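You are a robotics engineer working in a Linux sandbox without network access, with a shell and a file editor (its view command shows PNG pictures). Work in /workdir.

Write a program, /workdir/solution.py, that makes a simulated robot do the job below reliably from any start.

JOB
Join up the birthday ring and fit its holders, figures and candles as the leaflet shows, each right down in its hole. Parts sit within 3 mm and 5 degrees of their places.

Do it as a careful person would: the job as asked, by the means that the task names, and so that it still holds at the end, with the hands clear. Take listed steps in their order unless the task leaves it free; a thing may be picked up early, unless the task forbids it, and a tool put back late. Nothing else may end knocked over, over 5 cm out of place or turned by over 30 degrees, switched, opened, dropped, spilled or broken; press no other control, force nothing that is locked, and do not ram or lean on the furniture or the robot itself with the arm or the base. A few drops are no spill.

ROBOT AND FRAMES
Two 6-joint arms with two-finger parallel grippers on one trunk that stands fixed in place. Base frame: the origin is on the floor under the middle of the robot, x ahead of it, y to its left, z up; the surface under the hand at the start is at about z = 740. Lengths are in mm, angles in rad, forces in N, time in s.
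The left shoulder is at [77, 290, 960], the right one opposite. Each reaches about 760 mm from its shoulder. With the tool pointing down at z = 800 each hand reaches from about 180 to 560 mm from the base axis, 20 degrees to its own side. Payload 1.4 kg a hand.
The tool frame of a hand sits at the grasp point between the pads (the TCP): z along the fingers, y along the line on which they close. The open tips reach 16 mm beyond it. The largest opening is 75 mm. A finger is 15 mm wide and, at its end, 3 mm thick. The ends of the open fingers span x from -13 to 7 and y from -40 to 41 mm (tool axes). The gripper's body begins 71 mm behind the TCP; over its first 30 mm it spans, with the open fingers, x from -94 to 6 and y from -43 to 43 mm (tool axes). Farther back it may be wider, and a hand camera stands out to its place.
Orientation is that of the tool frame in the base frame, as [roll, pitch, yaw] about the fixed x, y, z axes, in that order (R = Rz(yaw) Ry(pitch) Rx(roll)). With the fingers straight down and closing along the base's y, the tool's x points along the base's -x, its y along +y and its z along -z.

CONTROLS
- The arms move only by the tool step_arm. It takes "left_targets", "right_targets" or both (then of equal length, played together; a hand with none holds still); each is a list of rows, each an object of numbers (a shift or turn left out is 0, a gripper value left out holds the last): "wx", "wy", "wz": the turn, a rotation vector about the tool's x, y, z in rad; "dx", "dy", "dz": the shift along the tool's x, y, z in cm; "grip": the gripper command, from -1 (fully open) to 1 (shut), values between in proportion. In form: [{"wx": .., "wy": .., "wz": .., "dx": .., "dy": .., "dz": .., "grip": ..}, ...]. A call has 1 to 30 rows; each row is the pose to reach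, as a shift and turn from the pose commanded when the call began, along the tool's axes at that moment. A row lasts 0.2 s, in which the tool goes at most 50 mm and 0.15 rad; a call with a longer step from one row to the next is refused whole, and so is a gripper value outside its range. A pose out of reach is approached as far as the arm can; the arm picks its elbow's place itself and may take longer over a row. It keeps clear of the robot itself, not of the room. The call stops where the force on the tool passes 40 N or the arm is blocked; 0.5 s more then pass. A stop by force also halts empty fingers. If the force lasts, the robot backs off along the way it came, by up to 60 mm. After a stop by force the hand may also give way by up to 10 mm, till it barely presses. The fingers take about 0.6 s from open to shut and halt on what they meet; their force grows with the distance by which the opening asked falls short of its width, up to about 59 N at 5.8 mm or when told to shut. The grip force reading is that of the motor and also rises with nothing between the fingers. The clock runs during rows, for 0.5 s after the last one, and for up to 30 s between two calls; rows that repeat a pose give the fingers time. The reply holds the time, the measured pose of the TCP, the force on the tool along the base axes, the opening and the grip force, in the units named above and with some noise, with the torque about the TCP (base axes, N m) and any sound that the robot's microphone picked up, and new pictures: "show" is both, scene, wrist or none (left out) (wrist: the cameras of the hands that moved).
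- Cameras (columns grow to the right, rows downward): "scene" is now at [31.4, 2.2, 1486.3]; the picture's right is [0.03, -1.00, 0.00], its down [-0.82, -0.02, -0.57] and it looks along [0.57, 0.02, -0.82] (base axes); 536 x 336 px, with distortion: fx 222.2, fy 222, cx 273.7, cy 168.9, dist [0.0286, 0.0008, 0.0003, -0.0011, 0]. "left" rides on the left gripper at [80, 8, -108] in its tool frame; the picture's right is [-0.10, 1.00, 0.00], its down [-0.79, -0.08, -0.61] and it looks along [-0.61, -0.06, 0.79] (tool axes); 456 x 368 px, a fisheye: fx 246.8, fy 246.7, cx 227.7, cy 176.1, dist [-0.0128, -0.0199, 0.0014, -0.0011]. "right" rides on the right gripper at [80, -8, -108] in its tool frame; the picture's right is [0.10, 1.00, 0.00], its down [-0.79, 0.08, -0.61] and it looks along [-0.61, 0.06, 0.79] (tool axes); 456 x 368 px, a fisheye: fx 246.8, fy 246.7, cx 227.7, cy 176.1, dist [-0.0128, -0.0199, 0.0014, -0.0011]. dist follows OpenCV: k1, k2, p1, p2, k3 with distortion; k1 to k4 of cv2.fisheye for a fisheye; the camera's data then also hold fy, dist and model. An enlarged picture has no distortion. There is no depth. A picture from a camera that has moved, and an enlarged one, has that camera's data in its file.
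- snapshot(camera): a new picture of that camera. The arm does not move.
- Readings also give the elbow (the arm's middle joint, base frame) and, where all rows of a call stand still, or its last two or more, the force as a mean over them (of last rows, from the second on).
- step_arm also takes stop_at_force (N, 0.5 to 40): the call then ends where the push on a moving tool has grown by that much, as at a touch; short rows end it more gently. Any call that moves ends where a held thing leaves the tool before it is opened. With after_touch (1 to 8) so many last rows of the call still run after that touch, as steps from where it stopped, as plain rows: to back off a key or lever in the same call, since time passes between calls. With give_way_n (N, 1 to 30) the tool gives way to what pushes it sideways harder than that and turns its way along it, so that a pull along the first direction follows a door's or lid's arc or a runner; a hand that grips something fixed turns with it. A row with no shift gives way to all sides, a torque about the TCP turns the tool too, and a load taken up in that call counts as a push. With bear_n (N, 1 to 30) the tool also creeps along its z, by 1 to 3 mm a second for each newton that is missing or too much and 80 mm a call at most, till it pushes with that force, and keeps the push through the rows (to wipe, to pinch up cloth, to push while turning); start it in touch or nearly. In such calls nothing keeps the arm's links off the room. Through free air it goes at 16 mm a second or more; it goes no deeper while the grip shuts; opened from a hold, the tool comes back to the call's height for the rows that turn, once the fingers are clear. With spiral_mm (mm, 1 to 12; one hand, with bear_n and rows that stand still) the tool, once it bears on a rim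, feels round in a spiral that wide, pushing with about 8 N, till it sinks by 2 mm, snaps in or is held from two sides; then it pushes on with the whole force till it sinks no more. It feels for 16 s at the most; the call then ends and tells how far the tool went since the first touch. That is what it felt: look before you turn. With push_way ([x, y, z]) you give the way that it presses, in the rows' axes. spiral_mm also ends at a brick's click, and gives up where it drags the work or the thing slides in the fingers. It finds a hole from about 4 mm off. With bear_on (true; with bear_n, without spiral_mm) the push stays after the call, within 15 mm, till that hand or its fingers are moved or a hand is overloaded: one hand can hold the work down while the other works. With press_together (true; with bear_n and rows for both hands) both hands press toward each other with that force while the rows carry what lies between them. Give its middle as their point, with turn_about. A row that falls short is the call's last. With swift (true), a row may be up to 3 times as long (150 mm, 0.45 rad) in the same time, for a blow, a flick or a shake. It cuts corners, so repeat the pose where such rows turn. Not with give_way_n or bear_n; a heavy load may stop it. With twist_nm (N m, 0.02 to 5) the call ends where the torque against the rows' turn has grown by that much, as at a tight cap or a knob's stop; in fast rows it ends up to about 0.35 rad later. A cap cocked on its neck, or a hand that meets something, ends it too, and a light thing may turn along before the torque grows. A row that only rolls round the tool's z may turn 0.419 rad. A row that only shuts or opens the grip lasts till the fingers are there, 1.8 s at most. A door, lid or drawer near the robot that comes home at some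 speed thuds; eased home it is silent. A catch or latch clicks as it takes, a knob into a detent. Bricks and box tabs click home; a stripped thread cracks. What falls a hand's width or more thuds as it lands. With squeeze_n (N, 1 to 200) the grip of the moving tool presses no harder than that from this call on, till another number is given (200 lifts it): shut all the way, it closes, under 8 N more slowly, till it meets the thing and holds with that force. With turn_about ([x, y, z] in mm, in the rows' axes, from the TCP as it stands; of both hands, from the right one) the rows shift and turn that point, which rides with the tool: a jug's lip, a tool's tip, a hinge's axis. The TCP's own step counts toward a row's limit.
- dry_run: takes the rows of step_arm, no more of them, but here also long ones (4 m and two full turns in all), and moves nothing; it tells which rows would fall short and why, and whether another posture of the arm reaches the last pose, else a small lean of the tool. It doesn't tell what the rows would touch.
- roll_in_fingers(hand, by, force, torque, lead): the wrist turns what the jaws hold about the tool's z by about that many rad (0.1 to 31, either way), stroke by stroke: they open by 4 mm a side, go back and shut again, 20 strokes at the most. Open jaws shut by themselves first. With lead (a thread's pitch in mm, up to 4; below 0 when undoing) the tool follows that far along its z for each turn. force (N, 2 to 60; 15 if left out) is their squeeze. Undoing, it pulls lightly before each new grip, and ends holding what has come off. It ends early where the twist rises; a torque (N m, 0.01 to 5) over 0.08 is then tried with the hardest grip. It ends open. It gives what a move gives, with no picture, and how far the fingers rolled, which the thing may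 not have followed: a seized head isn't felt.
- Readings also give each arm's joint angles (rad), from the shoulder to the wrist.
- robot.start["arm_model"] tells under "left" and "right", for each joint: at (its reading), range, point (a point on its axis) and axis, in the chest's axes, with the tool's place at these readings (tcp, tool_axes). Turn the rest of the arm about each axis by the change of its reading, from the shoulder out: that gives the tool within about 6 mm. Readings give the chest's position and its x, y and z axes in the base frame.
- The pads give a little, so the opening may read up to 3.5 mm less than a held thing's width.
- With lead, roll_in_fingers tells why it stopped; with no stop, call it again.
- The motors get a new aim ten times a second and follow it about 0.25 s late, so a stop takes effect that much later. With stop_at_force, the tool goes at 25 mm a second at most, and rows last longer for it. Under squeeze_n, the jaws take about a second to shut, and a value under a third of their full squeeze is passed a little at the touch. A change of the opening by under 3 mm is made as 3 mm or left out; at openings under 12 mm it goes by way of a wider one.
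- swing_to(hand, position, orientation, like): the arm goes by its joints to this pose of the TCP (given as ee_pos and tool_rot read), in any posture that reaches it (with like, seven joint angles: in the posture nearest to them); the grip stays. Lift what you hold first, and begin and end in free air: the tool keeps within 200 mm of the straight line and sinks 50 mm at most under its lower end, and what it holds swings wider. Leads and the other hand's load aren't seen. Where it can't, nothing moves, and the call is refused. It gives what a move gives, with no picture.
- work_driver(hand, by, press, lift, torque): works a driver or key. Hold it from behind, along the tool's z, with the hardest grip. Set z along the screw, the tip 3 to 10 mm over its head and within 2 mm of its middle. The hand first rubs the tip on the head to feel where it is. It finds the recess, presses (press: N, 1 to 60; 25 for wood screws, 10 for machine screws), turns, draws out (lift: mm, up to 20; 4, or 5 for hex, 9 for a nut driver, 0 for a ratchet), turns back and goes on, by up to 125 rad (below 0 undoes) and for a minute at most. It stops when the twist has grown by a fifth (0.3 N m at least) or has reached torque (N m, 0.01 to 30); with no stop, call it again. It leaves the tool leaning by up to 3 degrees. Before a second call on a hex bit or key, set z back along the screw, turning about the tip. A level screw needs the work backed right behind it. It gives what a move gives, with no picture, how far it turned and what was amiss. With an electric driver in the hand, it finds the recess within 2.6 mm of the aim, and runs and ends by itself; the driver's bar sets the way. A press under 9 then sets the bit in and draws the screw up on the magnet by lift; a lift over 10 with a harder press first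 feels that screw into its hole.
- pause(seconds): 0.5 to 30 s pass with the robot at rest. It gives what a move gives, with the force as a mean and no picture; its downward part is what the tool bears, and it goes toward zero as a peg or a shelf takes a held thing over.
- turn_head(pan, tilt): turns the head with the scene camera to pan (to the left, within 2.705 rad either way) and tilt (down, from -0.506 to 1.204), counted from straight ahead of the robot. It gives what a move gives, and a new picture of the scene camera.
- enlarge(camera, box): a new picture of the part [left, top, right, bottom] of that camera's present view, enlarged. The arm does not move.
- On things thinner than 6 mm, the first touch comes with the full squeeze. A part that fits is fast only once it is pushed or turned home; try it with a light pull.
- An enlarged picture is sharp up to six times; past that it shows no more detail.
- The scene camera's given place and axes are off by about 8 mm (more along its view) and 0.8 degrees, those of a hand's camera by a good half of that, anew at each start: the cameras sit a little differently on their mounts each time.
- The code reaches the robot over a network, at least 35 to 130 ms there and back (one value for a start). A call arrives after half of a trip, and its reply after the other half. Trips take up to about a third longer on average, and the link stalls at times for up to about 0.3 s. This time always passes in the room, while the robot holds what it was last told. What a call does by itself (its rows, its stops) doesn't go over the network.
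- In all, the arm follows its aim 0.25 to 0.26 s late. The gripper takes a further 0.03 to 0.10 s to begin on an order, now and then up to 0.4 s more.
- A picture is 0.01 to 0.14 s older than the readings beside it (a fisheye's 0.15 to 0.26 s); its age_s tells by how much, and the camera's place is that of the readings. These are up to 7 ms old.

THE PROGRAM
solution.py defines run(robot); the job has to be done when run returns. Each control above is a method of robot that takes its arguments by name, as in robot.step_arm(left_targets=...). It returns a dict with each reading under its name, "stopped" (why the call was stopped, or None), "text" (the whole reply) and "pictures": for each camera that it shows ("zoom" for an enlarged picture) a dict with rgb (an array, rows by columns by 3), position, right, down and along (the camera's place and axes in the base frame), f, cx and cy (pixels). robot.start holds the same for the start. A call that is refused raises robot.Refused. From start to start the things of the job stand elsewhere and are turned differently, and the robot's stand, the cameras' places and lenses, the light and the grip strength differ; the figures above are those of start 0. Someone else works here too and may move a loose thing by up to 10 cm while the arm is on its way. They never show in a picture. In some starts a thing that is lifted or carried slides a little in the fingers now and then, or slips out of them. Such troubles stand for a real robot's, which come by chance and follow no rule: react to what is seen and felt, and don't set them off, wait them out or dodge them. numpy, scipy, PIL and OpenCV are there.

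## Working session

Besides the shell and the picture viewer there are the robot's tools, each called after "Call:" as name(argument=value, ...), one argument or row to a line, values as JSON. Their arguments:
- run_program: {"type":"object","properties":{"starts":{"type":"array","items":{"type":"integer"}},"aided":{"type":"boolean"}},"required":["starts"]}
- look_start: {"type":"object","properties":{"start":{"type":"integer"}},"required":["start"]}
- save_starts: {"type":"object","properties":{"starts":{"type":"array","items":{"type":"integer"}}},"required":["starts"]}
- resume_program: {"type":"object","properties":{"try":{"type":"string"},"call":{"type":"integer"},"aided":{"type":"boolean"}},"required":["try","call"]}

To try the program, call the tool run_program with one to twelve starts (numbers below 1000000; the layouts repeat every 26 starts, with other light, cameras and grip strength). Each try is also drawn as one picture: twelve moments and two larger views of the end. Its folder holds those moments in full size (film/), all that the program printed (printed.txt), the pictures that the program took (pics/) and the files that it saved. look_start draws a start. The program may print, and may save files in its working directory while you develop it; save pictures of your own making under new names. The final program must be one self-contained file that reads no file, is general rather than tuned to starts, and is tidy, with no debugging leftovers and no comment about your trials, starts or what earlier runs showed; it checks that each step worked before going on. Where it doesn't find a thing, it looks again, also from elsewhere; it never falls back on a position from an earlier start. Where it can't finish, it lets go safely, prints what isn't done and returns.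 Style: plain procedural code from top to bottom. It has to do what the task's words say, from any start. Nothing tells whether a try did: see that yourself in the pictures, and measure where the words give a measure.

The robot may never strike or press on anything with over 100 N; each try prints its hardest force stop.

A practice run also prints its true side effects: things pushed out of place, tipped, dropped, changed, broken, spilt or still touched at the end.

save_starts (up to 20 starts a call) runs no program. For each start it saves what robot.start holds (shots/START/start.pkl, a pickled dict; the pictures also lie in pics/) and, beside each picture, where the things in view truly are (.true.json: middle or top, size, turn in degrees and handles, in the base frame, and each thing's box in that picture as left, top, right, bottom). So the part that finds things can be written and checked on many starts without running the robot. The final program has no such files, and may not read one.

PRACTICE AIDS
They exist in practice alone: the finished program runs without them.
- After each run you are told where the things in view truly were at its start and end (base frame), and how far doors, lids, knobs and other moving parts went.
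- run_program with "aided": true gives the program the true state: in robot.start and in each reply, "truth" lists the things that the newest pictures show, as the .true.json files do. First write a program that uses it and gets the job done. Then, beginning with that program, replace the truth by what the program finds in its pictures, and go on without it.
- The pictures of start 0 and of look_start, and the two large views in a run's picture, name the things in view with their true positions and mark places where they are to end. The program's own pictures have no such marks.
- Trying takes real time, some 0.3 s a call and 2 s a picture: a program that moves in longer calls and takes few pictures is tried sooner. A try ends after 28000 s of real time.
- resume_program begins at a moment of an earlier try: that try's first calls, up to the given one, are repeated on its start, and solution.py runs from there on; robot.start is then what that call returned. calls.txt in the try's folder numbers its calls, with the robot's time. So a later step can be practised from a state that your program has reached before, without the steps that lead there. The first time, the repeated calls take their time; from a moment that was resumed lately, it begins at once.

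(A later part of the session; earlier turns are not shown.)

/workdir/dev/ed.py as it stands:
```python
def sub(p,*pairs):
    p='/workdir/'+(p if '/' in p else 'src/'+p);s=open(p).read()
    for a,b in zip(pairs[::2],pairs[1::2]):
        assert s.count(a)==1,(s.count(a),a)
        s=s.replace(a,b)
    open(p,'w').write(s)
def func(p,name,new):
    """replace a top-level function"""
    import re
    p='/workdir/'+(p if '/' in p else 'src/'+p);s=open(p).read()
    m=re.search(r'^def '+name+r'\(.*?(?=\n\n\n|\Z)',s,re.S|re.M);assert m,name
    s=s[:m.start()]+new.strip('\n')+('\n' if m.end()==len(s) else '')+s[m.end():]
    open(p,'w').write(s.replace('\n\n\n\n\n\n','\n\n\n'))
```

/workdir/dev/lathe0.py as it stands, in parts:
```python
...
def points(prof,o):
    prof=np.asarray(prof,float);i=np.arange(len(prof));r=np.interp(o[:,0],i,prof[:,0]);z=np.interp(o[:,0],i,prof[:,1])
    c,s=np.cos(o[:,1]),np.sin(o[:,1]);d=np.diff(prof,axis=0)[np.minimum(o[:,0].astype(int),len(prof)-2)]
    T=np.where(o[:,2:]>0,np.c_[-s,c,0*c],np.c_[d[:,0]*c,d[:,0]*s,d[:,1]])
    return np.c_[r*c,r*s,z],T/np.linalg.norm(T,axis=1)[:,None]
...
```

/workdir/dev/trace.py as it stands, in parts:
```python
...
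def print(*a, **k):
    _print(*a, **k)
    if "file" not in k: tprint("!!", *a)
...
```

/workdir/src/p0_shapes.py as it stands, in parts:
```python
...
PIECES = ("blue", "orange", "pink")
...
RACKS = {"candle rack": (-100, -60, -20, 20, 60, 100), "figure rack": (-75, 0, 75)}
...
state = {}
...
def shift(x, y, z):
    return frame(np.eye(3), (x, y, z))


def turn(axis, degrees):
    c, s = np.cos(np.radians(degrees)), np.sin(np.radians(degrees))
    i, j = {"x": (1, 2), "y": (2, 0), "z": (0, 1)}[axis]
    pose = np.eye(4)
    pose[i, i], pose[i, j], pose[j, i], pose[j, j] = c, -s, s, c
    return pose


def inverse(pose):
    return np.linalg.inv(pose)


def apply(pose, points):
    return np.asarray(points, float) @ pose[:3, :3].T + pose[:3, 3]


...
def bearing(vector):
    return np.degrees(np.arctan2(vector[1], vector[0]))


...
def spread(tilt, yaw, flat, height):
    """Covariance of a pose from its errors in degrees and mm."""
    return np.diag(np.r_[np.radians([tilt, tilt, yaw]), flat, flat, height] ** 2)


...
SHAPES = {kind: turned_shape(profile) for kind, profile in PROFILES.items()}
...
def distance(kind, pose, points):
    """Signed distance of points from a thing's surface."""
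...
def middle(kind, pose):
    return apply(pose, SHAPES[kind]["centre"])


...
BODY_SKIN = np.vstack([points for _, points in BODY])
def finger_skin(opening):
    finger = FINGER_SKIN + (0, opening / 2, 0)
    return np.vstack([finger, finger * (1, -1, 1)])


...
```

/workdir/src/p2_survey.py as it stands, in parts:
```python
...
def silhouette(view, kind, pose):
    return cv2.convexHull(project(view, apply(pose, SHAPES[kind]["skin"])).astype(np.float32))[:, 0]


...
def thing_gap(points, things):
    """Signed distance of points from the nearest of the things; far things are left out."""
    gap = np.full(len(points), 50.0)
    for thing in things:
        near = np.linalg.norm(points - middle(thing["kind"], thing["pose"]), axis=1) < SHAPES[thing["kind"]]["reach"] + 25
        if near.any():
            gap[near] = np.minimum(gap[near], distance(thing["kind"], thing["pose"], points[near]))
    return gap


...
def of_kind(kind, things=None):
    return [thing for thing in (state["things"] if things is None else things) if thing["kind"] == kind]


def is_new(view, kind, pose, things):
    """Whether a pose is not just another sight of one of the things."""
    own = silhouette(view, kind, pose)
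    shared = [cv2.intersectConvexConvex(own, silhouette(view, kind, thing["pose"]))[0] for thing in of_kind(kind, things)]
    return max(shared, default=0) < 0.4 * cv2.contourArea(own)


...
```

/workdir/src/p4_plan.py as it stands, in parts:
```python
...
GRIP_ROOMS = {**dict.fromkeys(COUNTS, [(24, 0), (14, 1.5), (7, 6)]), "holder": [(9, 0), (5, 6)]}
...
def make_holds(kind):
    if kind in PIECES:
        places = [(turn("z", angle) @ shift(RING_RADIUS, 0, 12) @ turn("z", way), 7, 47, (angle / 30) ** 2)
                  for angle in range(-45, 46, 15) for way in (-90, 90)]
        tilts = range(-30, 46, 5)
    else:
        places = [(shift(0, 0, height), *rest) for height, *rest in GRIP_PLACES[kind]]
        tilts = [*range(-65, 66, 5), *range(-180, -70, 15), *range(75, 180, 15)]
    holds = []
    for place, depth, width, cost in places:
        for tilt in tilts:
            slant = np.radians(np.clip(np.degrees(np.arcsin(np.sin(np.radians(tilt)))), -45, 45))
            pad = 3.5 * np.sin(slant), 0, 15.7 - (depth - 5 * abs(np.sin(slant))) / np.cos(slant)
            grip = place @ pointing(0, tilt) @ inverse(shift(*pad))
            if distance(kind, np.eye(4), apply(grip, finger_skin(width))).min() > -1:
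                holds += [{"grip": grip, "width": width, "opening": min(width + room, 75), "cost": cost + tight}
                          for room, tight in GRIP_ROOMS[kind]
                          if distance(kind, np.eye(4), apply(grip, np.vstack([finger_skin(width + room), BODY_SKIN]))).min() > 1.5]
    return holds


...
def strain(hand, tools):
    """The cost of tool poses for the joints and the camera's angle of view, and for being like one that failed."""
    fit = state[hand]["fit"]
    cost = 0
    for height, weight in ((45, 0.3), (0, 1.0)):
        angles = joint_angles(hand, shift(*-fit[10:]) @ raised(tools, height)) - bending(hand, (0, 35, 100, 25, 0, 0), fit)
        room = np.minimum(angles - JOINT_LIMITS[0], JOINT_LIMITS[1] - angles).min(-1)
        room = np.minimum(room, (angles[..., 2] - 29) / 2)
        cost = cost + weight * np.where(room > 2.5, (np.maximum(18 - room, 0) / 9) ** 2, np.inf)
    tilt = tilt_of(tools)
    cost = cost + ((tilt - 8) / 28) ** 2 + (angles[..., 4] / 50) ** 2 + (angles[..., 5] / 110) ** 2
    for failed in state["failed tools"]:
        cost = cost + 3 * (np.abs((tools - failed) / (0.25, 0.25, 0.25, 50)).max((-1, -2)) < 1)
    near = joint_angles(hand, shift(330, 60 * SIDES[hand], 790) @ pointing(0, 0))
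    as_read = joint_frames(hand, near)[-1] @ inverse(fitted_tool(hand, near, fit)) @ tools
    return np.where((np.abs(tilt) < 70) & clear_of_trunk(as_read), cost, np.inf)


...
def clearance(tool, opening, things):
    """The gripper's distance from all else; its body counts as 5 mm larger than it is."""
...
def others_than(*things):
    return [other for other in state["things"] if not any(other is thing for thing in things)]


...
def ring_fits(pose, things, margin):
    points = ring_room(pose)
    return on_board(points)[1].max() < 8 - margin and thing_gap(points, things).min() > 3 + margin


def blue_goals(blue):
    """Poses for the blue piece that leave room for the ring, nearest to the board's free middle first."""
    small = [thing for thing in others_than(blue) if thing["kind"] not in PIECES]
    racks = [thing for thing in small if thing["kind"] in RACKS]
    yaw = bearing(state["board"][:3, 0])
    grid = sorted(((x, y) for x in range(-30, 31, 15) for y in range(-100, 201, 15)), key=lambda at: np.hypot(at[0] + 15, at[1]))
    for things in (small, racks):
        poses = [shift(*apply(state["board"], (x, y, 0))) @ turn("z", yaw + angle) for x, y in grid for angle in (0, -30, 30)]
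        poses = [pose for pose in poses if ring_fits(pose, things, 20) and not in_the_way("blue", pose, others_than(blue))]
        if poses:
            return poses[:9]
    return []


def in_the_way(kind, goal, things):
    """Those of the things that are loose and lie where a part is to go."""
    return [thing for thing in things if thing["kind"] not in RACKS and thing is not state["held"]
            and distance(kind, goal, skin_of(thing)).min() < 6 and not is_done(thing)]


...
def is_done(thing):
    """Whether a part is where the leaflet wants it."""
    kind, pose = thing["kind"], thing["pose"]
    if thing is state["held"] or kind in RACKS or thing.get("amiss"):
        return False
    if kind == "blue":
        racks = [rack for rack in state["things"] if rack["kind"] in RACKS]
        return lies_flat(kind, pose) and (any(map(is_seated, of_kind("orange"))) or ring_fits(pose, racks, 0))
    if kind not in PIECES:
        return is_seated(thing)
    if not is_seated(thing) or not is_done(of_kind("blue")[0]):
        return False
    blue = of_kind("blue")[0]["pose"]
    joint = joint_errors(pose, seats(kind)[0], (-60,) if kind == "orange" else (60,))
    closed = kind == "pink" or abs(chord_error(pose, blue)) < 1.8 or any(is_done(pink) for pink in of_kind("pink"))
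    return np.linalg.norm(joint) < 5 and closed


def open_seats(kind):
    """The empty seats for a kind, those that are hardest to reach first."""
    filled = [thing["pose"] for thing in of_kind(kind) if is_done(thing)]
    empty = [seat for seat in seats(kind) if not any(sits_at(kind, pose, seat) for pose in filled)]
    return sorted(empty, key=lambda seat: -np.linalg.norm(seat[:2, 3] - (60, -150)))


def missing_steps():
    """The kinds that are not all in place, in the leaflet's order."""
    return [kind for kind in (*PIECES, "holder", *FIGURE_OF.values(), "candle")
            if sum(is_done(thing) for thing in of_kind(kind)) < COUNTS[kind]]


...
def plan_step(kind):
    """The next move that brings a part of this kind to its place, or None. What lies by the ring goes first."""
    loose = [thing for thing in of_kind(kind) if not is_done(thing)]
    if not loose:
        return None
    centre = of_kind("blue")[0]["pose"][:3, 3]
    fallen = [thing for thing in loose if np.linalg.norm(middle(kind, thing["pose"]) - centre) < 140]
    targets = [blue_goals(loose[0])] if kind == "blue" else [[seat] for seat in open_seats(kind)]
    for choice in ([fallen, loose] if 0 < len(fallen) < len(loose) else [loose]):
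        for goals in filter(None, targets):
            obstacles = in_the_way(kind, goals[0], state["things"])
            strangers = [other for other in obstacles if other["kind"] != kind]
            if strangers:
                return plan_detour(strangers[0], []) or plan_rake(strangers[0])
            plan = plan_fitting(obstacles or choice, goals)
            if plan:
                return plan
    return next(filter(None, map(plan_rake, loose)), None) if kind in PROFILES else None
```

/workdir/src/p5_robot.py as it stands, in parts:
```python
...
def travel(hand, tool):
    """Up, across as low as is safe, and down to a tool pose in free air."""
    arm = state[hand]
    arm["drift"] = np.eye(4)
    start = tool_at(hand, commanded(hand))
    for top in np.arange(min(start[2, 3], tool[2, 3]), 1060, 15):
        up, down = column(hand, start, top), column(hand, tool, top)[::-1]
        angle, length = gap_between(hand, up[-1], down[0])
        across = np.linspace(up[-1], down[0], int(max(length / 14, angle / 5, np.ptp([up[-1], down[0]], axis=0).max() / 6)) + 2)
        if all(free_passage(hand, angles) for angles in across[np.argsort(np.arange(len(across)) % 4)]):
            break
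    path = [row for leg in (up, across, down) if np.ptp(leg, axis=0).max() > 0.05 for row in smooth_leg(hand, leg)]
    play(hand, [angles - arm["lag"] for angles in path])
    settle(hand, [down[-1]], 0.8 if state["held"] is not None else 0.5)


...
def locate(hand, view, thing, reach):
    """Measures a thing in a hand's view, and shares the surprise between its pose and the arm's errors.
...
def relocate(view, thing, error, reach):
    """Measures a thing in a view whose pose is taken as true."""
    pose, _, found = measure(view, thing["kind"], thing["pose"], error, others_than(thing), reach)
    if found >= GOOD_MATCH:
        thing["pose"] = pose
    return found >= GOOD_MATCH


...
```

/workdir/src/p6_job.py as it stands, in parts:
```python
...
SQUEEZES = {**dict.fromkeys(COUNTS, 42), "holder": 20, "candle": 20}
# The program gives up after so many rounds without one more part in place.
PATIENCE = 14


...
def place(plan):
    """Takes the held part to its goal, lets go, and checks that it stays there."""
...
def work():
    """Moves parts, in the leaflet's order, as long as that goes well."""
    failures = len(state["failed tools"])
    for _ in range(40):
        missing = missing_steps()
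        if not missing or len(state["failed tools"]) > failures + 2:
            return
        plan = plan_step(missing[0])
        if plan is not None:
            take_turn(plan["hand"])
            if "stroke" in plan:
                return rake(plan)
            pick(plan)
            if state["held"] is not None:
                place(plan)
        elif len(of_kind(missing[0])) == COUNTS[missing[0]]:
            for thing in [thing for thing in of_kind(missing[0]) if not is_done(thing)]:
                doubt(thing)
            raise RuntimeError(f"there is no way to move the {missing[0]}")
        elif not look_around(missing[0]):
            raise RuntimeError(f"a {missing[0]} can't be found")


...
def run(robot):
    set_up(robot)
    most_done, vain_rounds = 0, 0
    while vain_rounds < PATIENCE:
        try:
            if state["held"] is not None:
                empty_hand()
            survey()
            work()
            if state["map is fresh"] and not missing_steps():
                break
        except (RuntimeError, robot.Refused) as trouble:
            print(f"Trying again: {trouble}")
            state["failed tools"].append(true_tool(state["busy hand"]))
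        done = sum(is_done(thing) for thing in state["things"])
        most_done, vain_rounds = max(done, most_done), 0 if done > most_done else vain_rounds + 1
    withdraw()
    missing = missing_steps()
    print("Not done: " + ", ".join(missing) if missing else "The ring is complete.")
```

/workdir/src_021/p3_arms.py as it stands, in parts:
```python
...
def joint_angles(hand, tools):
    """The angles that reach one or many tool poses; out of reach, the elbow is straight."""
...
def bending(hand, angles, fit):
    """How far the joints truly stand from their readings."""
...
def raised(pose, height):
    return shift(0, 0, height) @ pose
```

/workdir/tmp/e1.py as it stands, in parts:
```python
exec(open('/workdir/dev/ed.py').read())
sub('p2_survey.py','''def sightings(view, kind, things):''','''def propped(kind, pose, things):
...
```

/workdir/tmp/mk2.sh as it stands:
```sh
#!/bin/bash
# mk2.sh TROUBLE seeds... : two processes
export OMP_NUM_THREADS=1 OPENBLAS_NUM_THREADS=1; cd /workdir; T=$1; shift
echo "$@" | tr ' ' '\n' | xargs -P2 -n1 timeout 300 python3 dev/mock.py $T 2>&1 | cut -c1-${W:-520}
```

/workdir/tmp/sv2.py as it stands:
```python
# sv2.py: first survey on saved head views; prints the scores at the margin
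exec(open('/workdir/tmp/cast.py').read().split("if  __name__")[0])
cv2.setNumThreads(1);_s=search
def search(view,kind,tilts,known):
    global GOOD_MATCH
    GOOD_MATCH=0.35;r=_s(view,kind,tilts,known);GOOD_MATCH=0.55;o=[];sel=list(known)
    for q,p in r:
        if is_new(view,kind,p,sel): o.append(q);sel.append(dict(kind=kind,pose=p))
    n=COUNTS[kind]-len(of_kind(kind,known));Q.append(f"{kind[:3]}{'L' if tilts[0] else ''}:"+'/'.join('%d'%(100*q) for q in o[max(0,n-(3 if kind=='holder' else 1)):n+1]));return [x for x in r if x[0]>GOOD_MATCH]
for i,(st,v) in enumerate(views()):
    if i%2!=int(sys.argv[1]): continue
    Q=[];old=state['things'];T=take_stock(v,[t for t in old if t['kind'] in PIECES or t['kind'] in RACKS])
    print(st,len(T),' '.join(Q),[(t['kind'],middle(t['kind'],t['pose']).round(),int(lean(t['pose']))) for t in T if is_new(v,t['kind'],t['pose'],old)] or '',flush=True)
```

```bash
cd /workdir; cat dev/mock.py | cut -c1-260
```

```text
# mock.py TROUBLE layout... : logic-level simulator (no pictures; vision = truth + noise). Traces in tmp/mock/N/
import glob,pickle,sys,os,copy,time
SRC=''.join(open(f).read() for f in sorted(glob.glob('/workdir/src/p*.py')))
MOCK=r'''
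rng=np.random.default_rng(SEED);EV=[]
W=pickle.load(open(f'/workdir/tmp/mos/{LAYOUT}.world','rb'))
TT=[dict(kind=t['kind'],pose=t['pose'].copy()) for t in W['things']]
def ev(*a): EV.append(' '.join(map(str,a)));tprint('EVENT',*a)
def rnd(a,p): return nudge(np.eye(4),rng.normal(size=6)*np.r_[np.radians([a]*3),[p]*3])
def about(P,c,D): return shift(*c)@D@shift(*-c)@P
for t in TT:
    k=t['kind'];t['pose']=nudge(t['pose'],np.zeros(6))
    if k in PIECES and lean(t['pose'])<3: t['pose']=laid_flat(k,t['pose'])
    elif k in PROFILES:
        if lean(t['pose'])<10: t['pose']=shift(*t['pose'][:3,3])
        t['pose']=raised(t['pose'],LEVELS[abs(LEVELS-lowest(k,t['pose'])).argmin()]-lowest(k,t['pose']))
def wground(P):
    l=apply(inverse(W['board']),P);return np.where((abs(l[...,:2])<W['board size']/2).all(-1),BOARD_Z,TABLE_Z)
def tseats(k): return seats(k,TT)
def drop(t,far,tilts=None):
    k=t['kind'];c=middle(k,t['pose'])
    for i in range(300):
        p=c[:2]+rng.normal(size=2)*(far+i*.3);tl=RESTING_TILTS.get(k,[0]);tl=rng.choice(tl if tilts is None else tilts)
        P=resting_pose(k,(*p,0),tl,rng.uniform(0,360) if far else bearing(t['pose'][:3,0 if k in PIECES else 2]));s=apply(P,SHAPES[k]['skin']);P=raised(P,(wground(s)-s[:,2]).max())
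        if thing_gap(apply(P,SHAPES[k]['skin']),[o for o in TT if o is not t]).min()>0 and 220<p[0]<600 and -300<p[1]<680: break
    t['pose']=P
class Robot:
    class Refused(Exception): pass
    def __init__(s):
        s.t=0;s.a={};s.held=None;s.moved=False
        for h in SIDES:
            P=shift(310,130*SIDES[h],1000)@pointing(0,0)
            G=frame(Rotation.from_matrix([[-.1*SIDES[h],-.79,-.61],[1,-.08*SIDES[h],-.06*SIDES[h]],[0,-.61,.79]]).as_matrix(),(80,8*SIDES[h],-108))
            s.a[h]=dict(cmd=P,read=P,w=75.1,fit=USUAL_FIT+FIT_SPREAD*rng.normal(size=13)*.5,given=G,mount=G@rnd(.3,3));s.go(h,P)
        s.head=frame(Rotation.from_matrix([[.3,-.8,.53],[-.96,-.25,.16],[0,-.55,-.83]]).as_matrix(),(26,22,1490));s.headtrue=s.head@rnd(.1,3)
        s.start=s.reply()
    def reply(s,stopped=None,**k):
        r=dict(t=s.t,stopped=stopped,text='',**k)
        for h,a in s.a.items(): r.update({h+'_ee_pos':a['read'][:3,3].tolist(),h+'_tool_rot':Rotation.from_matrix(a['read'][:3,:3]).as_euler('xyz').tolist(),h+'_width':a['w'],h+'_contact_force':0})
        return r
    def go(s,h,P):
        a=s.a[h];q=np.clip(joint_angles(h,P),*JOINT_LIMITS)+np.array([0,.25,.2,0,0,0])+rng.normal(size=6)*.07
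        a['read']=joint_frames(h,q)[-1];a['true']=shift(*1.5*np.sin(q[:3]/25))@fitted_tool(h,q,a['fit'])
        if s.held and s.held[0]==h:
            _,t,G=s.held;k=t['kind'];P=a['true']@G;d=np.zeros(3);sk=apply(P,SHAPES[k]['skin']);d[2]=max(0,(wground(sk)-sk[:,2]).max())
            for S in tseats(k) if k!='blue' else []:
                b,up=offset_from0(k,P,S);dep=DEPTHS[k]
                if b<12 and up<dep:
                    t['in']=t.get('in') or b<CAPTURE.get(k,1.9)
                    d[2]=max(d[2],(0 if t['in'] else dep)-up)
                    if t['in'] and k in PROFILES and b>.7: d[:2]=(S[:2,3]-P[:2,3])*(1-.7/b)
                    break
            else: t['in']=False
            a['true']=shift(*d)@a['true'];a['read']=shift(*d)@a['read'];t['pose']=a['true']@G
    def check(s,h):
        a=s.a[h];t=s.held[1] if s.held and s.held[0]==h else None;O=[o for o in TT if o is not t]
        pts=apply(a['true'],np.vstack([finger_skin(a['w']),BODY_SKIN]))
        if pts[:,2].min()>900 and t is None: return
        g=min((pts[:,2]-wground(pts)).min(),thing_gap(pts,O).min())
        if g<-2.5: ev('HIT gripper %.1f'%g,min(O,key=lambda o:thing_gap(pts,[o]).min())['kind'],a['true'][:3,3].round())
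        if t is not None:
            g=thing_gap(skin_of(t),O).min()
            if g<-3.5: ev('HIT held %.1f'%g,t['kind'],t['pose'][:3,3].round())
        o=s.a['left' if h=='right' else 'right']
        if np.linalg.norm(o['true'][:3,3]-a['true'][:3,3])<170: ev('HANDS near')
    def grip(s,h,g):
        a=s.a[h];w=(1-g)*37.5
        if w>a['w']:
            a['w']=w
            if s.held and s.held[0]==h:
                t=s.held[1];k=t['kind'];s.held=None
                if t.get('in'):
                    S=min(tseats(k),key=lambda S:offset_from0(k,t['pose'],S)[0]);t['pose']=about(S,middle(k,S),shift(*rng.normal(size=2)*.3,0));t['in']=False
                else:
                    sk=skin_of(t);up=(sk[:,2]-wground(sk)).min();tl=min(RESTING_TILTS.get(k,[0]),key=lambda x:abs(x-lean(t['pose'])))
                    if up>4 or abs(tl-lean(t['pose']))>12: ev('BAD RELEASE',k,'%.1f'%up,int(lean(t['pose'])));drop(t,15)
                    else: drop(t,0,[tl])
            return
        for t in TT:
            if t['kind'] in RACKS or w>5: continue
            ys=np.arange(-a['w']/2,a['w']/2,.25);G=np.array([[(x,y,z) for y in ys] for x in (-6,-3,0,3,6) for z in (15.5,13,10,6,2)])
            ins=(distance(t['kind'],t['pose'],apply(a['true'],G))<0).any(0)
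            if ins.any():
                lo,hi=ys[ins].min(),ys[ins].max();a['w']=hi-lo-.7;s.held=(h,t,rnd(.2,.2)@shift(0,-(lo+hi)/2,0)@inverse(a['true'])@t['pose']);t['in']=True;return
        a['w']=w
    def step_arm(s,left_targets=None,right_targets=None,squeeze_n=None):
        h='left' if left_targets else 'right';rows=left_targets or right_targets;a=s.a[h];C=last=a['cmd'];chk=C;assert len(rows)<=30
        Ps=[C@nudge(np.eye(4),np.array([r.get(k,0) for k in('wx','wy','wz','dx','dy','dz')])*(1,1,1,10,10,10)) for r in rows]
        for P,Q in zip([C]+Ps,Ps):
            d=between(P,Q)
            if np.linalg.norm(d[:3])>.15 or np.linalg.norm(d[3:])>50: ev('REFUSED',d.round(2));raise s.Refused('step too long')
        for r,P in zip(rows,Ps):
            s.t+=.2;a['cmd']=P;far=np.linalg.norm(P[:3,3]-chk[:3,3])>8
            if 'grip' in r: s.grip(h,r['grip']);s.t+=1;continue
            s.go(h,P)
            if far or r is rows[-1]: s.check(h);chk=P
            if far and s.held and s.held[0]==h and not s.held[1].get('in') and rng.random()<TROUBLE*.012:
                t=s.held[1]
                if rng.random()<.4:
                    s.held=None;a['w']=.3;drop(t,20);ev('slip',t['kind'],t['pose'][:3,3].round(),int(lean(t['pose'])));a['cmd']=a['read'];return s.reply('the thing left the tool')
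                s.held=(h,t,shift(0,0,2)@about(s.held[2],np.array([0,0,10.]),turn('y',rng.normal()*5)));ev('slide',t['kind'])
            if far and not s.held and rng.random()<TROUBLE*.002:
                t=rng.choice([t for t in TT if t['kind'] not in RACKS+('blue',) and not is_seated(t,TT)] or [None]) if False else None
                L=[t for t in TT if t['kind'] not in (*RACKS,'blue') and not is_seated(t,TT) and np.linalg.norm(middle(t['kind'],t['pose'])-a['true'][:3,3])>150]
                if L: t=L[rng.integers(len(L))];drop(t,45,[0]);ev('moved',t['kind'])
        s.t+=.6;return s.reply()
    def pause(s,seconds): s.t+=seconds;return s.reply()
    def swing_to(s,hand,position,orientation):
        s.a[hand]['cmd']=P=frame(Rotation.from_euler('xyz',orientation).as_matrix(),position);s.go(hand,P);return s.reply()
    def pic(s,h,f=246.8,c=(227.7,176.1)):
        P=s.a[h]['read']@s.a[h]['given'];return dict(rgb=np.zeros((456,456,3),np.uint8),f=f,cx=c[0],cy=c[1],right=P[:3,0],down=P[:3,1],along=P[:3,2],position=P[:3,3])
    def snapshot(s,camera): p=s.pic(camera);p['rgb']=p['rgb'][:368];return dict(pictures={camera:p})
    def enlarge(s,camera,box):
        b=(np.reshape(box,(2,2))-(227.7,176.1))/246.8;e=np.tan(np.clip(b,-1.3,1.3));f=456/(e[1]-e[0]).max()
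        return dict(pictures=dict(zoom=s.pic(camera,f,228-f*e.mean(0))))
CAPTURE=dict(holder=2.2,candle=1.6,orange=1.4,pink=1.6)
offset_from0=offset_from;R=Robot();state['reply']=R.start
def enlarged(camera,low,high):
    p=call('enlarge',camera=camera,box=np.r_[low,high].astype(int).tolist())['pictures']['zoom']
    return dict(image=p['rgb'],f=p['f'],centre=np.array([p['cx'],p['cy']]),pose=frame(np.transpose([p['right'],p['down'],p['along']]),p['position']),true=R.a[camera]['true']@R.a[camera]['mount'],bias=rng.normal(size=3))
def head_view(): R.t+=3;return dict(image=np.zeros((1007,1802,3),np.uint8),f=1000.,centre=np.array([1008.,331]),pose=R.head,true=R.headtrue)
def sights(view,kind):
    for t in of_kind(kind,TT):
        P=view['pose']@inverse(view['true'])@t['pose'];c=middle(kind,P);n=.25/pixels_per_mm(view,c)+.15
        if in_picture(view,project(view,apply(P,SHAPES[kind]['skin']))).mean()>(.15 if kind in PIECES else .5): yield about(P,c,rnd(n if kind in PIECES else 1.5*n,n))
def measure(view,kind,prior,cov,others=(),reach=10.):
    for P in sights(view,kind):
        if kind in PROFILES: P=spun(P,prior[:3,1])
        c=middle(kind,prior);d=middle(kind,P)-c;b=between(prior,P);ray=unit(c-view['pose'][:3,3])
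        if np.linalg.norm(np.cross(d,ray))<reach+2 and abs(d@ray)<15+.8*np.sqrt(ray@cov[3:,3:]@ray) and np.linalg.norm(b[:3])<(.15 if kind in PIECES else .45):
            I=np.diag(1/np.r_[np.radians([.2]*3),[.25]*3]**2)
            if kind in PROFILES: I[:3,:3]-=np.outer(P[:3,2],P[:3,2])*I[0,0]*.999
            return nudge(prior,b),I,.9
    return prior,np.zeros((6,6)),.3
def search(view,kind,tilts,known):
    return [(.9,P) for P in sights(view,kind) if (kind in PIECES or min(abs(lean(P)-x) for x in tilts)<15) and P[2,3]<850 and ('gripper' in view or lean(P)<15 or rng.random()>.25*TROUBLE)]
def quality(view,mask,kind,pose,found,others): return found
def tint_mask(view,kind): return None
def find_board(view): state.update({k:W[k] for k in('board','board size','leaflet')});return True
def head_correction(view,pieces): return shift(3,-2,0)@R.headtrue@inverse(R.head)
def match_map(hand,view):
    pose=shift(*apply(state['board'],(0,0,20)));seen=about(view['pose']@inverse(view['true'])@pose,pose[:3,3],rnd(.1,.3))
    slopes,arm_error=fit_slopes(hand,view,pose);error=arm_error+MAP_ERROR;I=np.diag(1/np.r_[np.radians([.1]*3),[.3]*3]**2)
    learn(hand,view,slopes,I@np.linalg.inv(np.eye(6)+error@I),between(seen,pose),pose@inverse(seen)@view['gripper'][0]);return True
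def fit_mount(hand,view): state[hand]['mount']=R.a[hand]['mount']@rnd(.05,.4);state[hand]['mount found']=.9;aim_view(hand,view)
'''
TRACE=open('/workdir/dev/trace.py').read().replace('def _dump(): pickle','def _dump(): 0 and pickle').replace('cv2.imencode(','0 and cv2.imencode(')
for L in sys.argv[2:]:
    d=f'/workdir/tmp/mock/{L}';os.makedirs(d,exist_ok=True);os.chdir(d);t0=time.time()
    g=dict(LAYOUT=int(L)%26,SEED=int(L),TROUBLE=float(sys.argv[1]),pickle=pickle)
    exec(compile(SRC,'src','exec'),g);g['cv2'].setNumThreads(1);exec(compile(MOCK,'mock','exec'),g);exec(compile(TRACE,'trace','exec'),g)
    g['CAP']=5000;out=[];g['_print']=lambda *a,**k: print(*a,**k) if 'file' in k else out.append(' '.join(map(str,a)))
    g['run'](g['R'])
    TT=g['TT'];ok=sum(g['is_seated'](t,TT) for t in TT if t['kind'] not in g['RACKS'])
    import collections
    print(L,'OK' if ok==18 else f'FAIL {ok}','%.0fs'%(time.time()-t0),'|',' / '.join(out).replace('Trying again: ','')[:900],'|',dict(collections.Counter(' '.join(e.split()[:2]) for e in g['EV'])),flush=True)
```

```bash
cd /workdir; grep -n -i -E "EVENT|plan|rake" tmp/mock/0/trace.txt | grep -v "HIT" | tail -32 | cut -c1-210; grep HIT tmp/mock/0/trace.txt | awk 'NR%6==1' | cut -c1-150
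```

```text
1:   4.4 EVENT moved candle
51:  90.6 EVENT moved holder
284: 427.4 EVENT slip holder [280. 143. 754.] 61
309: 530.4 EVENT moved fir
310: 540.0 EVENT moved candle
357: 705.0 EVENT moved candle
443: 983.0 EVENT moved toadstool
 464.2 EVENT HIT gripper -4.0 holder [282. 156. 770.]
 552.8 EVENT HIT gripper -5.4 holder [290. 142. 759.]
 552.8 EVENT HIT gripper -4.6 holder [276. 151. 760.]
 725.2 EVENT HIT gripper -2.6 holder [287. 138. 764.]
 812.4 EVENT HIT gripper -3.2 holder [287. 156. 773.]
 855.8 EVENT HIT gripper -6.5 holder [283. 142. 757.]
 855.8 EVENT HIT gripper -7.5 holder [268. 150. 756.]
 896.6 EVENT HIT gripper -4.8 holder [288. 143. 767.]
 940.8 EVENT HIT gripper -3.0 holder [288. 140. 772.]
```

```bash
cd /workdir; awk 'length>120{print FILENAME":"FNR": "$0}' src/p*.py; python3 -m pyflakes solution.py 2>&1 | head; python3 - <<'E'
import re,ast
s=open('/workdir/solution.py').read()
t=ast.parse(s)
names=[n.name for n in t.body if isinstance(n,ast.FunctionDef)]+[x.id for n in t.body if isinstance(n,ast.Assign) for x in n.targets if isinstance(x,ast.Name)]
print([n for n in names if len(re.findall(r'\b'+n+r'\b',s))<2])
E
```

```text
src/p1_vision.py:240:     spans = np.array([(np.array([(0, 0), view["image"].shape[1::-1]]) - view["centre"]) / view["f"] * f for view in views])
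src/p2_survey.py:88:         near = np.linalg.norm(points - middle(thing["kind"], thing["pose"]), axis=1) < SHAPES[thing["kind"]]["reach"] + 25
src/p2_survey.py:221:     shared = [cv2.intersectConvexConvex(own, silhouette(view, kind, thing["pose"]))[0] for thing in of_kind(kind, things)]
src/p2_survey.py:358:         thing["amiss"] = any(old.get("amiss") and not is_new(view, thing["kind"], thing["pose"], [old]) for old in expected)
src/p2_survey.py:392:         return np.r_[step / np.r_[[0.014] * 3, 8, 8, 10], (flat / (1 + (flat ** 2).sum(1)[:, None] / soft) ** 0.4).ravel()]
src/p4_plan.py:37:                           if distance(kind, np.eye(4), apply(grip, np.vstack([finger_skin(width + room), BODY_SKIN]))).min() > 1.5]
src/p4_plan.py:75:         angles = joint_angles(hand, shift(*-fit[10:]) @ raised(tools, height)) - bending(hand, (0, 35, 100, 25, 0, 0), fit)
src/p4_plan.py:173:     grid = sorted(((x, y) for x in range(-30, 31, 15) for y in range(-100, 201, 15)), key=lambda at: np.hypot(at[0] + 15, at[1]))
src/p4_plan.py:175:         poses = [shift(*apply(state["board"], (x, y, 0))) @ turn("z", yaw + angle) for x, y in grid for angle in (0, -30, 30)]
src/p4_plan.py:176:         poses = [pose for pose in poses if ring_fits(pose, things, 20) and not in_the_way("blue", pose, others_than(blue))]
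src/p5_robot.py:107:         across = np.linspace(up[-1], down[0], int(max(length / 14, angle / 5, np.ptp([up[-1], down[0]], axis=0).max() / 6)) + 2)
src/p6_job.py:83:         if np.linalg.norm(tool[:3, 3] - planned[:3, 3]) > 10 or clearance(tool, hold["opening"], others_than(thing)) < 0:
src/p6_job.py:144:     return [min(group, key=lambda host: np.linalg.norm(middle(host["kind"], host["pose"]) - goal[:3, 3])) for group in groups]
src/p6_job.py:172:         if not (locate(hand, view, piece, 5) if piece is pieces[0] else relocate(view, piece, spread(0.3, 1, 1.5, 0.4), 4)):
src/p6_job.py:201:     shares = [1] if kind in PIECES else [0] if angle < 2 else [share for share in (1, 0.5, 0) if (1 - share) * angle < 6]
src/p6_job.py:326:         targets = [(goals, False) for goals in ([blue_goals(thing)] if kind == "blue" else [[seat] for seat in open_seats(kind)])
python3.13: No module named pyflakes
[]
```

```bash
cd /workdir; cat > tmp/e2.py <<'E'
exec(open('/workdir/dev/ed.py').read())
sub('p1_vision.py','''    spans = np.array([(np.array([(0, 0), view["image"].shape[1::-1]]) - view["centre"]) / view["f"] * f for view in views])
''','''    spans = np.array([(np.array([(0, 0), view["image"].shape[1::-1]]) - view["centre"]) / view["f"] * f
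                      for view in views])
''')
sub('p2_survey.py','''        near = np.linalg.norm(points - middle(thing["kind"], thing["pose"]), axis=1) < SHAPES[thing["kind"]]["reach"] + 25
        if near.any():
            gap[near] = np.minimum(gap[near], distance(thing["kind"], thing["pose"], points[near]))
''','''        kind, pose = thing["kind"], thing["pose"]
        near = np.linalg.norm(points - middle(kind, pose), axis=1) < SHAPES[kind]["reach"] + 25
        if near.any():
            gap[near] = np.minimum(gap[near], distance(kind, pose, points[near]))
''','''    shared = [cv2.intersectConvexConvex(own, silhouette(view, kind, thing["pose"]))[0] for thing in of_kind(kind, things)]
''','''    shared = [cv2.intersectConvexConvex(own, silhouette(view, kind, thing["pose"]))[0]
              for thing in of_kind(kind, things)]
''','''    for thing in things:
        thing["amiss"] = any(old.get("amiss") and not is_new(view, thing["kind"], thing["pose"], [old]) for old in expected)
''','''    amiss = [thing for thing in expected if thing.get("amiss")]
    for thing in things:
        thing["amiss"] = not is_new(view, thing["kind"], thing["pose"], amiss)
''','''        return np.r_[step / np.r_[[0.014] * 3, 8, 8, 10], (flat / (1 + (flat ** 2).sum(1)[:, None] / soft) ** 0.4).ravel()]
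''','''        flat /= (1 + (flat ** 2).sum(1)[:, None] / soft) ** 0.4
        return np.r_[step / (0.014, 0.014, 0.014, 8, 8, 10), flat.ravel()]
''')
sub('p4_plan.py','''            if distance(kind, np.eye(4), apply(grip, finger_skin(width))).min() > -1:
                holds += [{"grip": grip, "width": width, "opening": min(width + room, 75), "cost": cost + tight}
                          for room, tight in GRIP_ROOMS[kind]
                          if distance(kind, np.eye(4), apply(grip, np.vstack([finger_skin(width + room), BODY_SKIN]))).min() > 1.5]
''','''            if distance(kind, inverse(grip), finger_skin(width)).min() <= -1:
                continue
            for room, tight in GRIP_ROOMS[kind]:
                if distance(kind, inverse(grip), np.vstack([finger_skin(width + room), BODY_SKIN])).min() > 1.5:
                    holds.append({"grip": grip, "width": width, "opening": min(width + room, 75), "cost": cost + tight})
''','''    cost = 0
    for height, weight in ((45, 0.3), (0, 1.0)):
        angles = joint_angles(hand, shift(*-fit[10:]) @ raised(tools, height)) - bending(hand, (0, 35, 100, 25, 0, 0), fit)
''','''    cost, sag = 0, bending(hand, (0, 35, 100, 25, 0, 0), fit)
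    for height, weight in ((45, 0.3), (0, 1.0)):
        angles = joint_angles(hand, shift(*-fit[10:]) @ raised(tools, height)) - sag
''','''    small = [thing for thing in others_than(blue) if thing["kind"] not in PIECES]
    racks = [thing for thing in small if thing["kind"] in RACKS]
    yaw = bearing(state["board"][:3, 0])
    grid = sorted(((x, y) for x in range(-30, 31, 15) for y in range(-100, 201, 15)), key=lambda at: np.hypot(at[0] + 15, at[1]))
    for things in (small, racks):
        poses = [shift(*apply(state["board"], (x, y, 0))) @ turn("z", yaw + angle) for x, y in grid for angle in (0, -30, 30)]
        poses = [pose for pose in poses if ring_fits(pose, things, 20) and not in_the_way("blue", pose, others_than(blue))]
        if poses:
''','''    others = others_than(blue)
    small = [thing for thing in others if thing["kind"] not in PIECES]
    racks = [thing for thing in small if thing["kind"] in RACKS]
    grid = [(x, y, 0) for x in range(-30, 31, 15) for y in range(-100, 201, 15)]
    grid.sort(key=lambda point: np.hypot(point[0] + 15, point[1]))
    candidates = [state["board"] @ shift(*point) @ turn("z", angle) for point in grid for angle in (0, -30, 30)]
    for things in (small, racks):
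        poses = [pose for pose in candidates if ring_fits(pose, things, 20) and not in_the_way("blue", pose, others)]
        if poses:
''','''def missing_steps():''','''def goal_groups(thing):
    """Where a part may go for good: a list of poses for each place."""
    if thing["kind"] == "blue":
        return list(filter(None, [blue_goals(thing)]))
    return [[seat] for seat in open_seats(thing["kind"])]


def missing_steps():''','''    targets = [blue_goals(loose[0])] if kind == "blue" else [[seat] for seat in open_seats(kind)]
''','','''        for goals in filter(None, targets):
''','''        for goals in goal_groups(loose[0]):
''')
sub('p5_robot.py','''        across = np.linspace(up[-1], down[0], int(max(length / 14, angle / 5, np.ptp([up[-1], down[0]], axis=0).max() / 6)) + 2)
''','''        count = int(max(length / 14, angle / 5, np.abs(up[-1] - down[0]).max() / 6)) + 2
        across = np.linspace(up[-1], down[0], count)
''','''np.argsort(np.arange(len(across)) % 4)''','''np.argsort(np.arange(count) % 4)''')
sub('p6_job.py','''        if np.linalg.norm(tool[:3, 3] - planned[:3, 3]) > 10 or clearance(tool, hold["opening"], others_than(thing)) < 0:
''','''        moved = np.linalg.norm(tool[:3, 3] - planned[:3, 3])
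        if moved > 10 or clearance(tool, hold["opening"], others_than(thing)) < 0:
''','''    return [min(group, key=lambda host: np.linalg.norm(middle(host["kind"], host["pose"]) - goal[:3, 3])) for group in groups]
''','''    return [min(group, key=lambda host: np.linalg.norm(middle(host["kind"], host["pose"]) - goal[:3, 3]))
            for group in groups]
''','''        if not (locate(hand, view, piece, 5) if piece is pieces[0] else relocate(view, piece, spread(0.3, 1, 1.5, 0.4), 4)):
            raise''','''        if piece is pieces[0]:
            found = locate(hand, view, piece, 5)
        else:
            found = relocate(view, piece, spread(0.3, 1, 1.5, 0.4), 4)
        if not found:
            raise''','''    shares = [1] if kind in PIECES else [0] if angle < 2 else [share for share in (1, 0.5, 0) if (1 - share) * angle < 6]
    for share in shares:
''','''    shares = [share for share in (1, 0.5, 0) if (1 - share) * angle < 6] if angle >= 2 else [0]
    for share in [1] if kind in PIECES else shares:
''','''        targets = [(goals, False) for goals in ([blue_goals(thing)] if kind == "blue" else [[seat] for seat in open_seats(kind)])
                   if goals and not in_the_way(kind, goals[0], state["things"])]
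''','''        targets = [(goals, False) for goals in goal_groups(thing) if not in_the_way(kind, goals[0], state["things"])]
''')
E
python3 tmp/e2.py; awk 'length>120{print FILENAME":"FNR": "$0}' src/p*.py; ./mk.sh final; cat dev/trace.py | cut -c1-220; python3 - <<'E'
import glob
a={};exec(''.join(open(f).read() for f in sorted(glob.glob('/workdir/src/p*.py'))),a)
b={};exec(''.join(open(f).read() for f in sorted(glob.glob('/workdir/src_021/p*.py'))),b)
print({k:(len(a['HOLDS'][k]),len(b['HOLDS'][k])) for k in a['HOLDS']})
E
```

```text
2181 solution.py


# ================= development trace (never part of the final program)
import pickle, time, traceback
np.set_printoptions(precision=2, suppress=True, linewidth=200)
T0 = time.time(); CAP = 1550
TR = {"n": 0, "log": [], "out": open("trace.txt", "w"), "truth": None}
def tprint(*a):
    print("%6.1f" % state["reply"]["t"], *a, *([f"[real {time.time() - T0:.0f} cpu {time.process_time():.0f}]"] if str(a[0])[:4] in ("PICK", "SURV", "PLAC") else []), file=TR["out"], flush=True)
def _wrap(name, after=None, before=None):
    fn = globals()[name]
    def w(*a, **k):
        b = before(*a, **k) if before else None
        r = fn(*a, **k)
        if after: after(r, b, *a, **k)
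        return r
    globals()[name] = w
def _called(r, b, name, **k):
    TR["n"] += 1
    if state["reply"]["t"] > CAP: raise KeyboardInterrupt("cap")
    if r.get("truth"): TR["truth"] = r["truth"]
    TR["log"].append((TR["n"], name, {q: v for q, v in k.items() if not q.endswith("targets")}, {q: v for q, v in r.items() if q not in ("pictures", "text")}))
    if r.get("stopped"): tprint("STOPPED", name, r["stopped"])
    if "ound" in r.get("text", ""): tprint("SOUND", [l for l in r["text"].split("\n") if "ound" in l])
_wrap("call", _called)
def _slim(t): return {k: (v.copy() if hasattr(v, "copy") else v) for k, v in t.items() if k in ("kind", "pose", "error", "in hand")}
def _save_view(tag, view):
    v = {k: x for k, x in view.items() if k not in ("maps", "hsv", "image")}
    v["jpg"] = cv2.imencode(".jpg", np.clip(view["image"], 0, 255).astype(np.uint8), [1, 96])[1]
    v.update(things=[_slim(t) for t in state["things"]], n=TR["n"], tag=tag, truth=TR["truth"], world={k: state.get(k) for k in ("board", "board size", "leaflet")})
    TR.setdefault("views", []).append(v); return v
def _hv(r, b, hand, *a): r["rec"] = _save_view(hand, r); r["rec"]["fits"] = []; r["rec"]["arm"] = {k: np.copy(x) for k, x in state[hand].items() if k != "lens"}
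_wrap("hand_view", _hv)
def _measured(r, b, view, kind, prior, cov, others=(), reach=10.0):
    if "rec" in view:
        view["rec"]["fits"].append(dict(kind=kind, prior=prior, cov=cov, reach=reach, pose=r[0], found=r[2], info=r[1], cam=view["pose"], gripper=view["gripper"], others=[_slim(t) for t in others]))
        d = between(prior, r[0]); sd = np.sqrt(np.diag(np.linalg.inv(r[1] + np.linalg.inv(cov))))
        tprint(f"   #{TR['n']} see {kind} f={view['f']:.0f} found {r[2]:.2f} d", np.r_[np.degrees(d[:3]), d[3:]].round(1), "sd", np.r_[np.degrees(sd[:3]), sd[3:]].round(1))
_wrap("measure", _measured)
_wrap("head_view", lambda r, b: TR.update(head=r))
def _surveyed(r, b):
    _save_view("head", TR["head"]); tprint("SURVEY", len(state["things"]), "missing", missing_steps(), " ".join("%s(%d,%d,%d/%d)" % (t["kind"][:3], *t["pose"][:3, 3].round(), lean(t["pose"])) for t in state["things"] if 
_wrap("survey", _surveyed)
_wrap("seek", lambda r, b, hand, point, kind: tprint("SEEK", hand, kind, point.round(), r, (state["things"][-1]["pose"][:3, 3].round(), int(lean(state["things"][-1]["pose"]))) if r else ""))
_wrap("fit_mount", lambda r, b, hand, view: tprint("mount", hand, "%.2f" % state[hand]["mount found"], (between(state[hand]["given mount"], state[hand]["mount"]) * (57.3, 57.3, 57.3, 1, 1, 1)).round(2)))
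_wrap("calibrate", lambda r, b, hand: tprint("CAL", hand, state[hand]["fit"]))
def _tl(T): return int(np.degrees(np.arctan2(-T[2, 0], -T[2, 2])))
_wrap("pick", lambda r, b, p: tprint("  picked" if state["held"] is not None else "  NOT PICKED", opening_of(p["hand"])), lambda p: tprint(f"PICK #{TR['n']}", p["thing"]["kind"], p["hand"], p["thing"]["pose"][:3, 3].roun
_wrap("place", lambda r, b, p: (tprint("  placed; done:", is_done(p["thing"]), "off", np.round(offset_from(p["thing"]["kind"], p["thing"]["pose"], min(seats(p["thing"]["kind"]) or [p["goal"]], key=lambda s: np.linalg.nor
def _off(r, b, kind, pose, goal):
    if state["held"] is not None: tprint("  offset beside %.2f above %.2f" % r, joint_errors(pose, goal).ravel().round(1) if kind in PIECES else (pose[:3, 3] - goal[:3, 3]).round(1), "tilt %.1f" % lean(inverse(goal) @ po
_wrap("offset_from", _off)
_wrap("ease", lambda r, b, hand, tool, *a: tprint("  ease", (tool[:3, 3] - b[:3, 3]).round(1), "err", (true_tool(hand)[:3, 3] - tool[:3, 3]).round(1), "F", state["reply"][hand + "_contact_force"]), lambda hand, *a: true_
_wrap("travel", lambda r, b, hand, tool: tprint("  travel to", tool[:3, 3].round(), "err", (true_tool(hand)[:3, 3] - tool[:3, 3]).round(1)))
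def _dump(): pickle.dump((TR["log"], TR.get("views", []), {h: {k: x for k, x in state[h].items() if k != "lens"} for h in SIDES}), open("trace.pkl", "wb"))
_print = print
def print(*a, **k):
    _print(*a, **k)
    if "file" not in k: tprint("!!", *a)
_run = run
def run(robot):
    try: _run(robot)
    except BaseException: print(traceback.format_exc()[-500:] if state["reply"]["t"] <= CAP else f"CAP {missing_steps()}")
    _dump(); _print("t", state["reply"]["t"], "calls", TR["n"])
{'blue': (398, 398), 'orange': (398, 398), 'pink': (398, 398), 'holder': (75, 75), 'toadstool': (277, 277), 'fir': (233, 233), 'pear': (271, 271), 'candle': (630, 630)}
```

```bash
cd /workdir; cat > tmp/e3.py <<'E'
exec(open('/workdir/dev/ed.py').read())
sub('p6_job.py','''# The program gives up after so many rounds without one more part in place.
PATIENCE = 14
''','''# The program gives up after so many rounds without one more part in place, or after so many seconds.
PATIENCE = 14
TIME_LIMIT = 3600
''','''    for _ in range(40):
        missing = missing_steps()
''','''    while state["reply"]["t"] < TIME_LIMIT:
        missing = missing_steps()
''','''    while vain_rounds < PATIENCE:
''','''    while vain_rounds < PATIENCE and state["reply"]["t"] < TIME_LIMIT:
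''','''        except (RuntimeError, robot.Refused) as trouble:
            print(f"Trying again''','''        except (RuntimeError, ValueError, LookupError, cv2.error, robot.Refused) as trouble:
            print(f"Trying again''')
sub('p6_job.py','''    while state["reply"]["t"] < TIME_LIMIT:
        missing = missing_steps()
        if not missing or len(state["failed tools"]) > failures + 2:
''','''    for _ in range(40):
        missing = missing_steps()
        if not missing or len(state["failed tools"]) > failures + 2 or state["reply"]["t"] > TIME_LIMIT:
''')
E
python3 tmp/e3.py; ./mk.sh final; time W=260 tmp/mk2.sh 1 11 16 5 2 22 25; grep -n -E "open\(|import|pickle|truth|trial|start [0-9]" solution.py
```

```text
2182 solution.py
16 OK 63s | the left arm was stopped: the thing left the tool / the candle slipped out of the fingers / The ring is complete. / t 1015.2000000000768 calls 593 | {'slide fir': 1, 'slip candle': 1, 'slide candle': 1}
11 OK 74s | the left arm was stopped: the thing left the tool / the pink slipped out of the fingers / the left arm was stopped: the thing left the tool / the holder slipped out of the fingers / the left arm was stopped: the thing left the tool / the holder sli
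5 OK 22s | The ring is complete. / t 930.800000000061 calls 579 | {'slide holder': 1, 'moved candle': 2}
2 OK 28s | the left arm was stopped: the thing left the tool / the candle slipped out of the fingers / The ring is complete. / t 1076.000000000085 calls 631 | {'slide pink': 1, 'moved fir': 1, 'moved candle': 2, 'slip candle': 1}
25 OK 24s | The ring is complete. / t 925.6000000000598 calls 552 | {'slide fir': 1, 'moved candle': 2, 'slide candle': 1}
22 OK 51s | the left arm was stopped: the thing left the tool / the pear slipped out of the fingers / the right arm was stopped: the thing left the tool / the candle slipped out of the fingers / the holder is not where it was / The ring is complete. / t 1046.2
7:from itertools import chain, islice
9:import cv2
10:import numpy as np
11:from scipy.optimize import least_squares
12:from scipy.spatial import ConvexHull
13:from scipy.spatial.transform import Rotation
real	2m17.520s
user	4m16.540s
sys	0m4.508s
```

```bash
cd /workdir; (OMP_NUM_THREADS=1 timeout 560 python3 tmp/sv2.py 0 > tmp/o1.txt 2>&1 &  OMP_NUM_THREADS=1 timeout 560 python3 tmp/sv2.py 1 > tmp/o2.txt 2>&1; wait); cat tmp/o1.txt tmp/o2.txt | awk '{printf "%s:%s ", $1,$2; i=index($0,"[("); if(i) printf "%s ", substr($0,i)}'; echo; grep -h "holL" tmp/o1.txt tmp/o2.txt | cut -c1-200
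```

```text
0:20 2:20 4:20 6:20 8:20 [('holder', array([510., 495., 768.]), 0)] 10:20 12:20 14:20 16:20 18:20 20:20 22:20 24:20 26:20 [('holder', array([513., 490., 768.]), 0)] 29:20 32:20 [('holder', array([ 376., -149.,  752.]), 62), ('holder', array([ 279., -157.,  752.]), 65)] 34:20 40:20 42:20 1:20 3:20 5:20 7:20 9:20 11:20 13:20 15:20 17:20 19:20 21:20 23:20 25:20 27:20 30:20 33:20 37:20 41:20 
6 20 hol:88/45/44/40 hol:45/44/40 holL:85/62/40 holL:58/54/50 
14 20 toa:98 fir:35 fir:35 firL:103 firL:70 hol:96/96/51/35 hol:51/35 holL:80/48 holL:80/53 
29 20 fir:76 fir:76 firL:67 firL:49 hol:94/93/49/40 hol:49/40 holL:65/48 holL:60/56 
32 20 hol:88/44/42/41 hol:44/42/41 holL:63/60/42 holL:53/52/52 [('holder', array([ 376., -149.,  752.]), 62), ('holder', array([ 279., -157.,  752.]), 65)]
40 20 toa:101 fir:36 fir:36 firL:100 firL:73 hol:91/90/51/41 hol:51/41 holL:70/52 holL:54/54 
1 20 toa:101 fir:85 hol:100/97/75/44 hol:75/44 holL:79/42 holL:66/45 
3 20 fir:85 hol:94/94/46/38 hol:46/38 holL:83/54 holL:64/53 
21 20 fir:89 hol:93/80/47/36 hol:80/47/36 holL:83/74/50 holL:80/53/52 
30 20 fir:74 fir:74 firL:65 firL:61 hol:79/78/77/41 hol:79/78/77/41 holL:79/76/71 holL:89/83/77 
```

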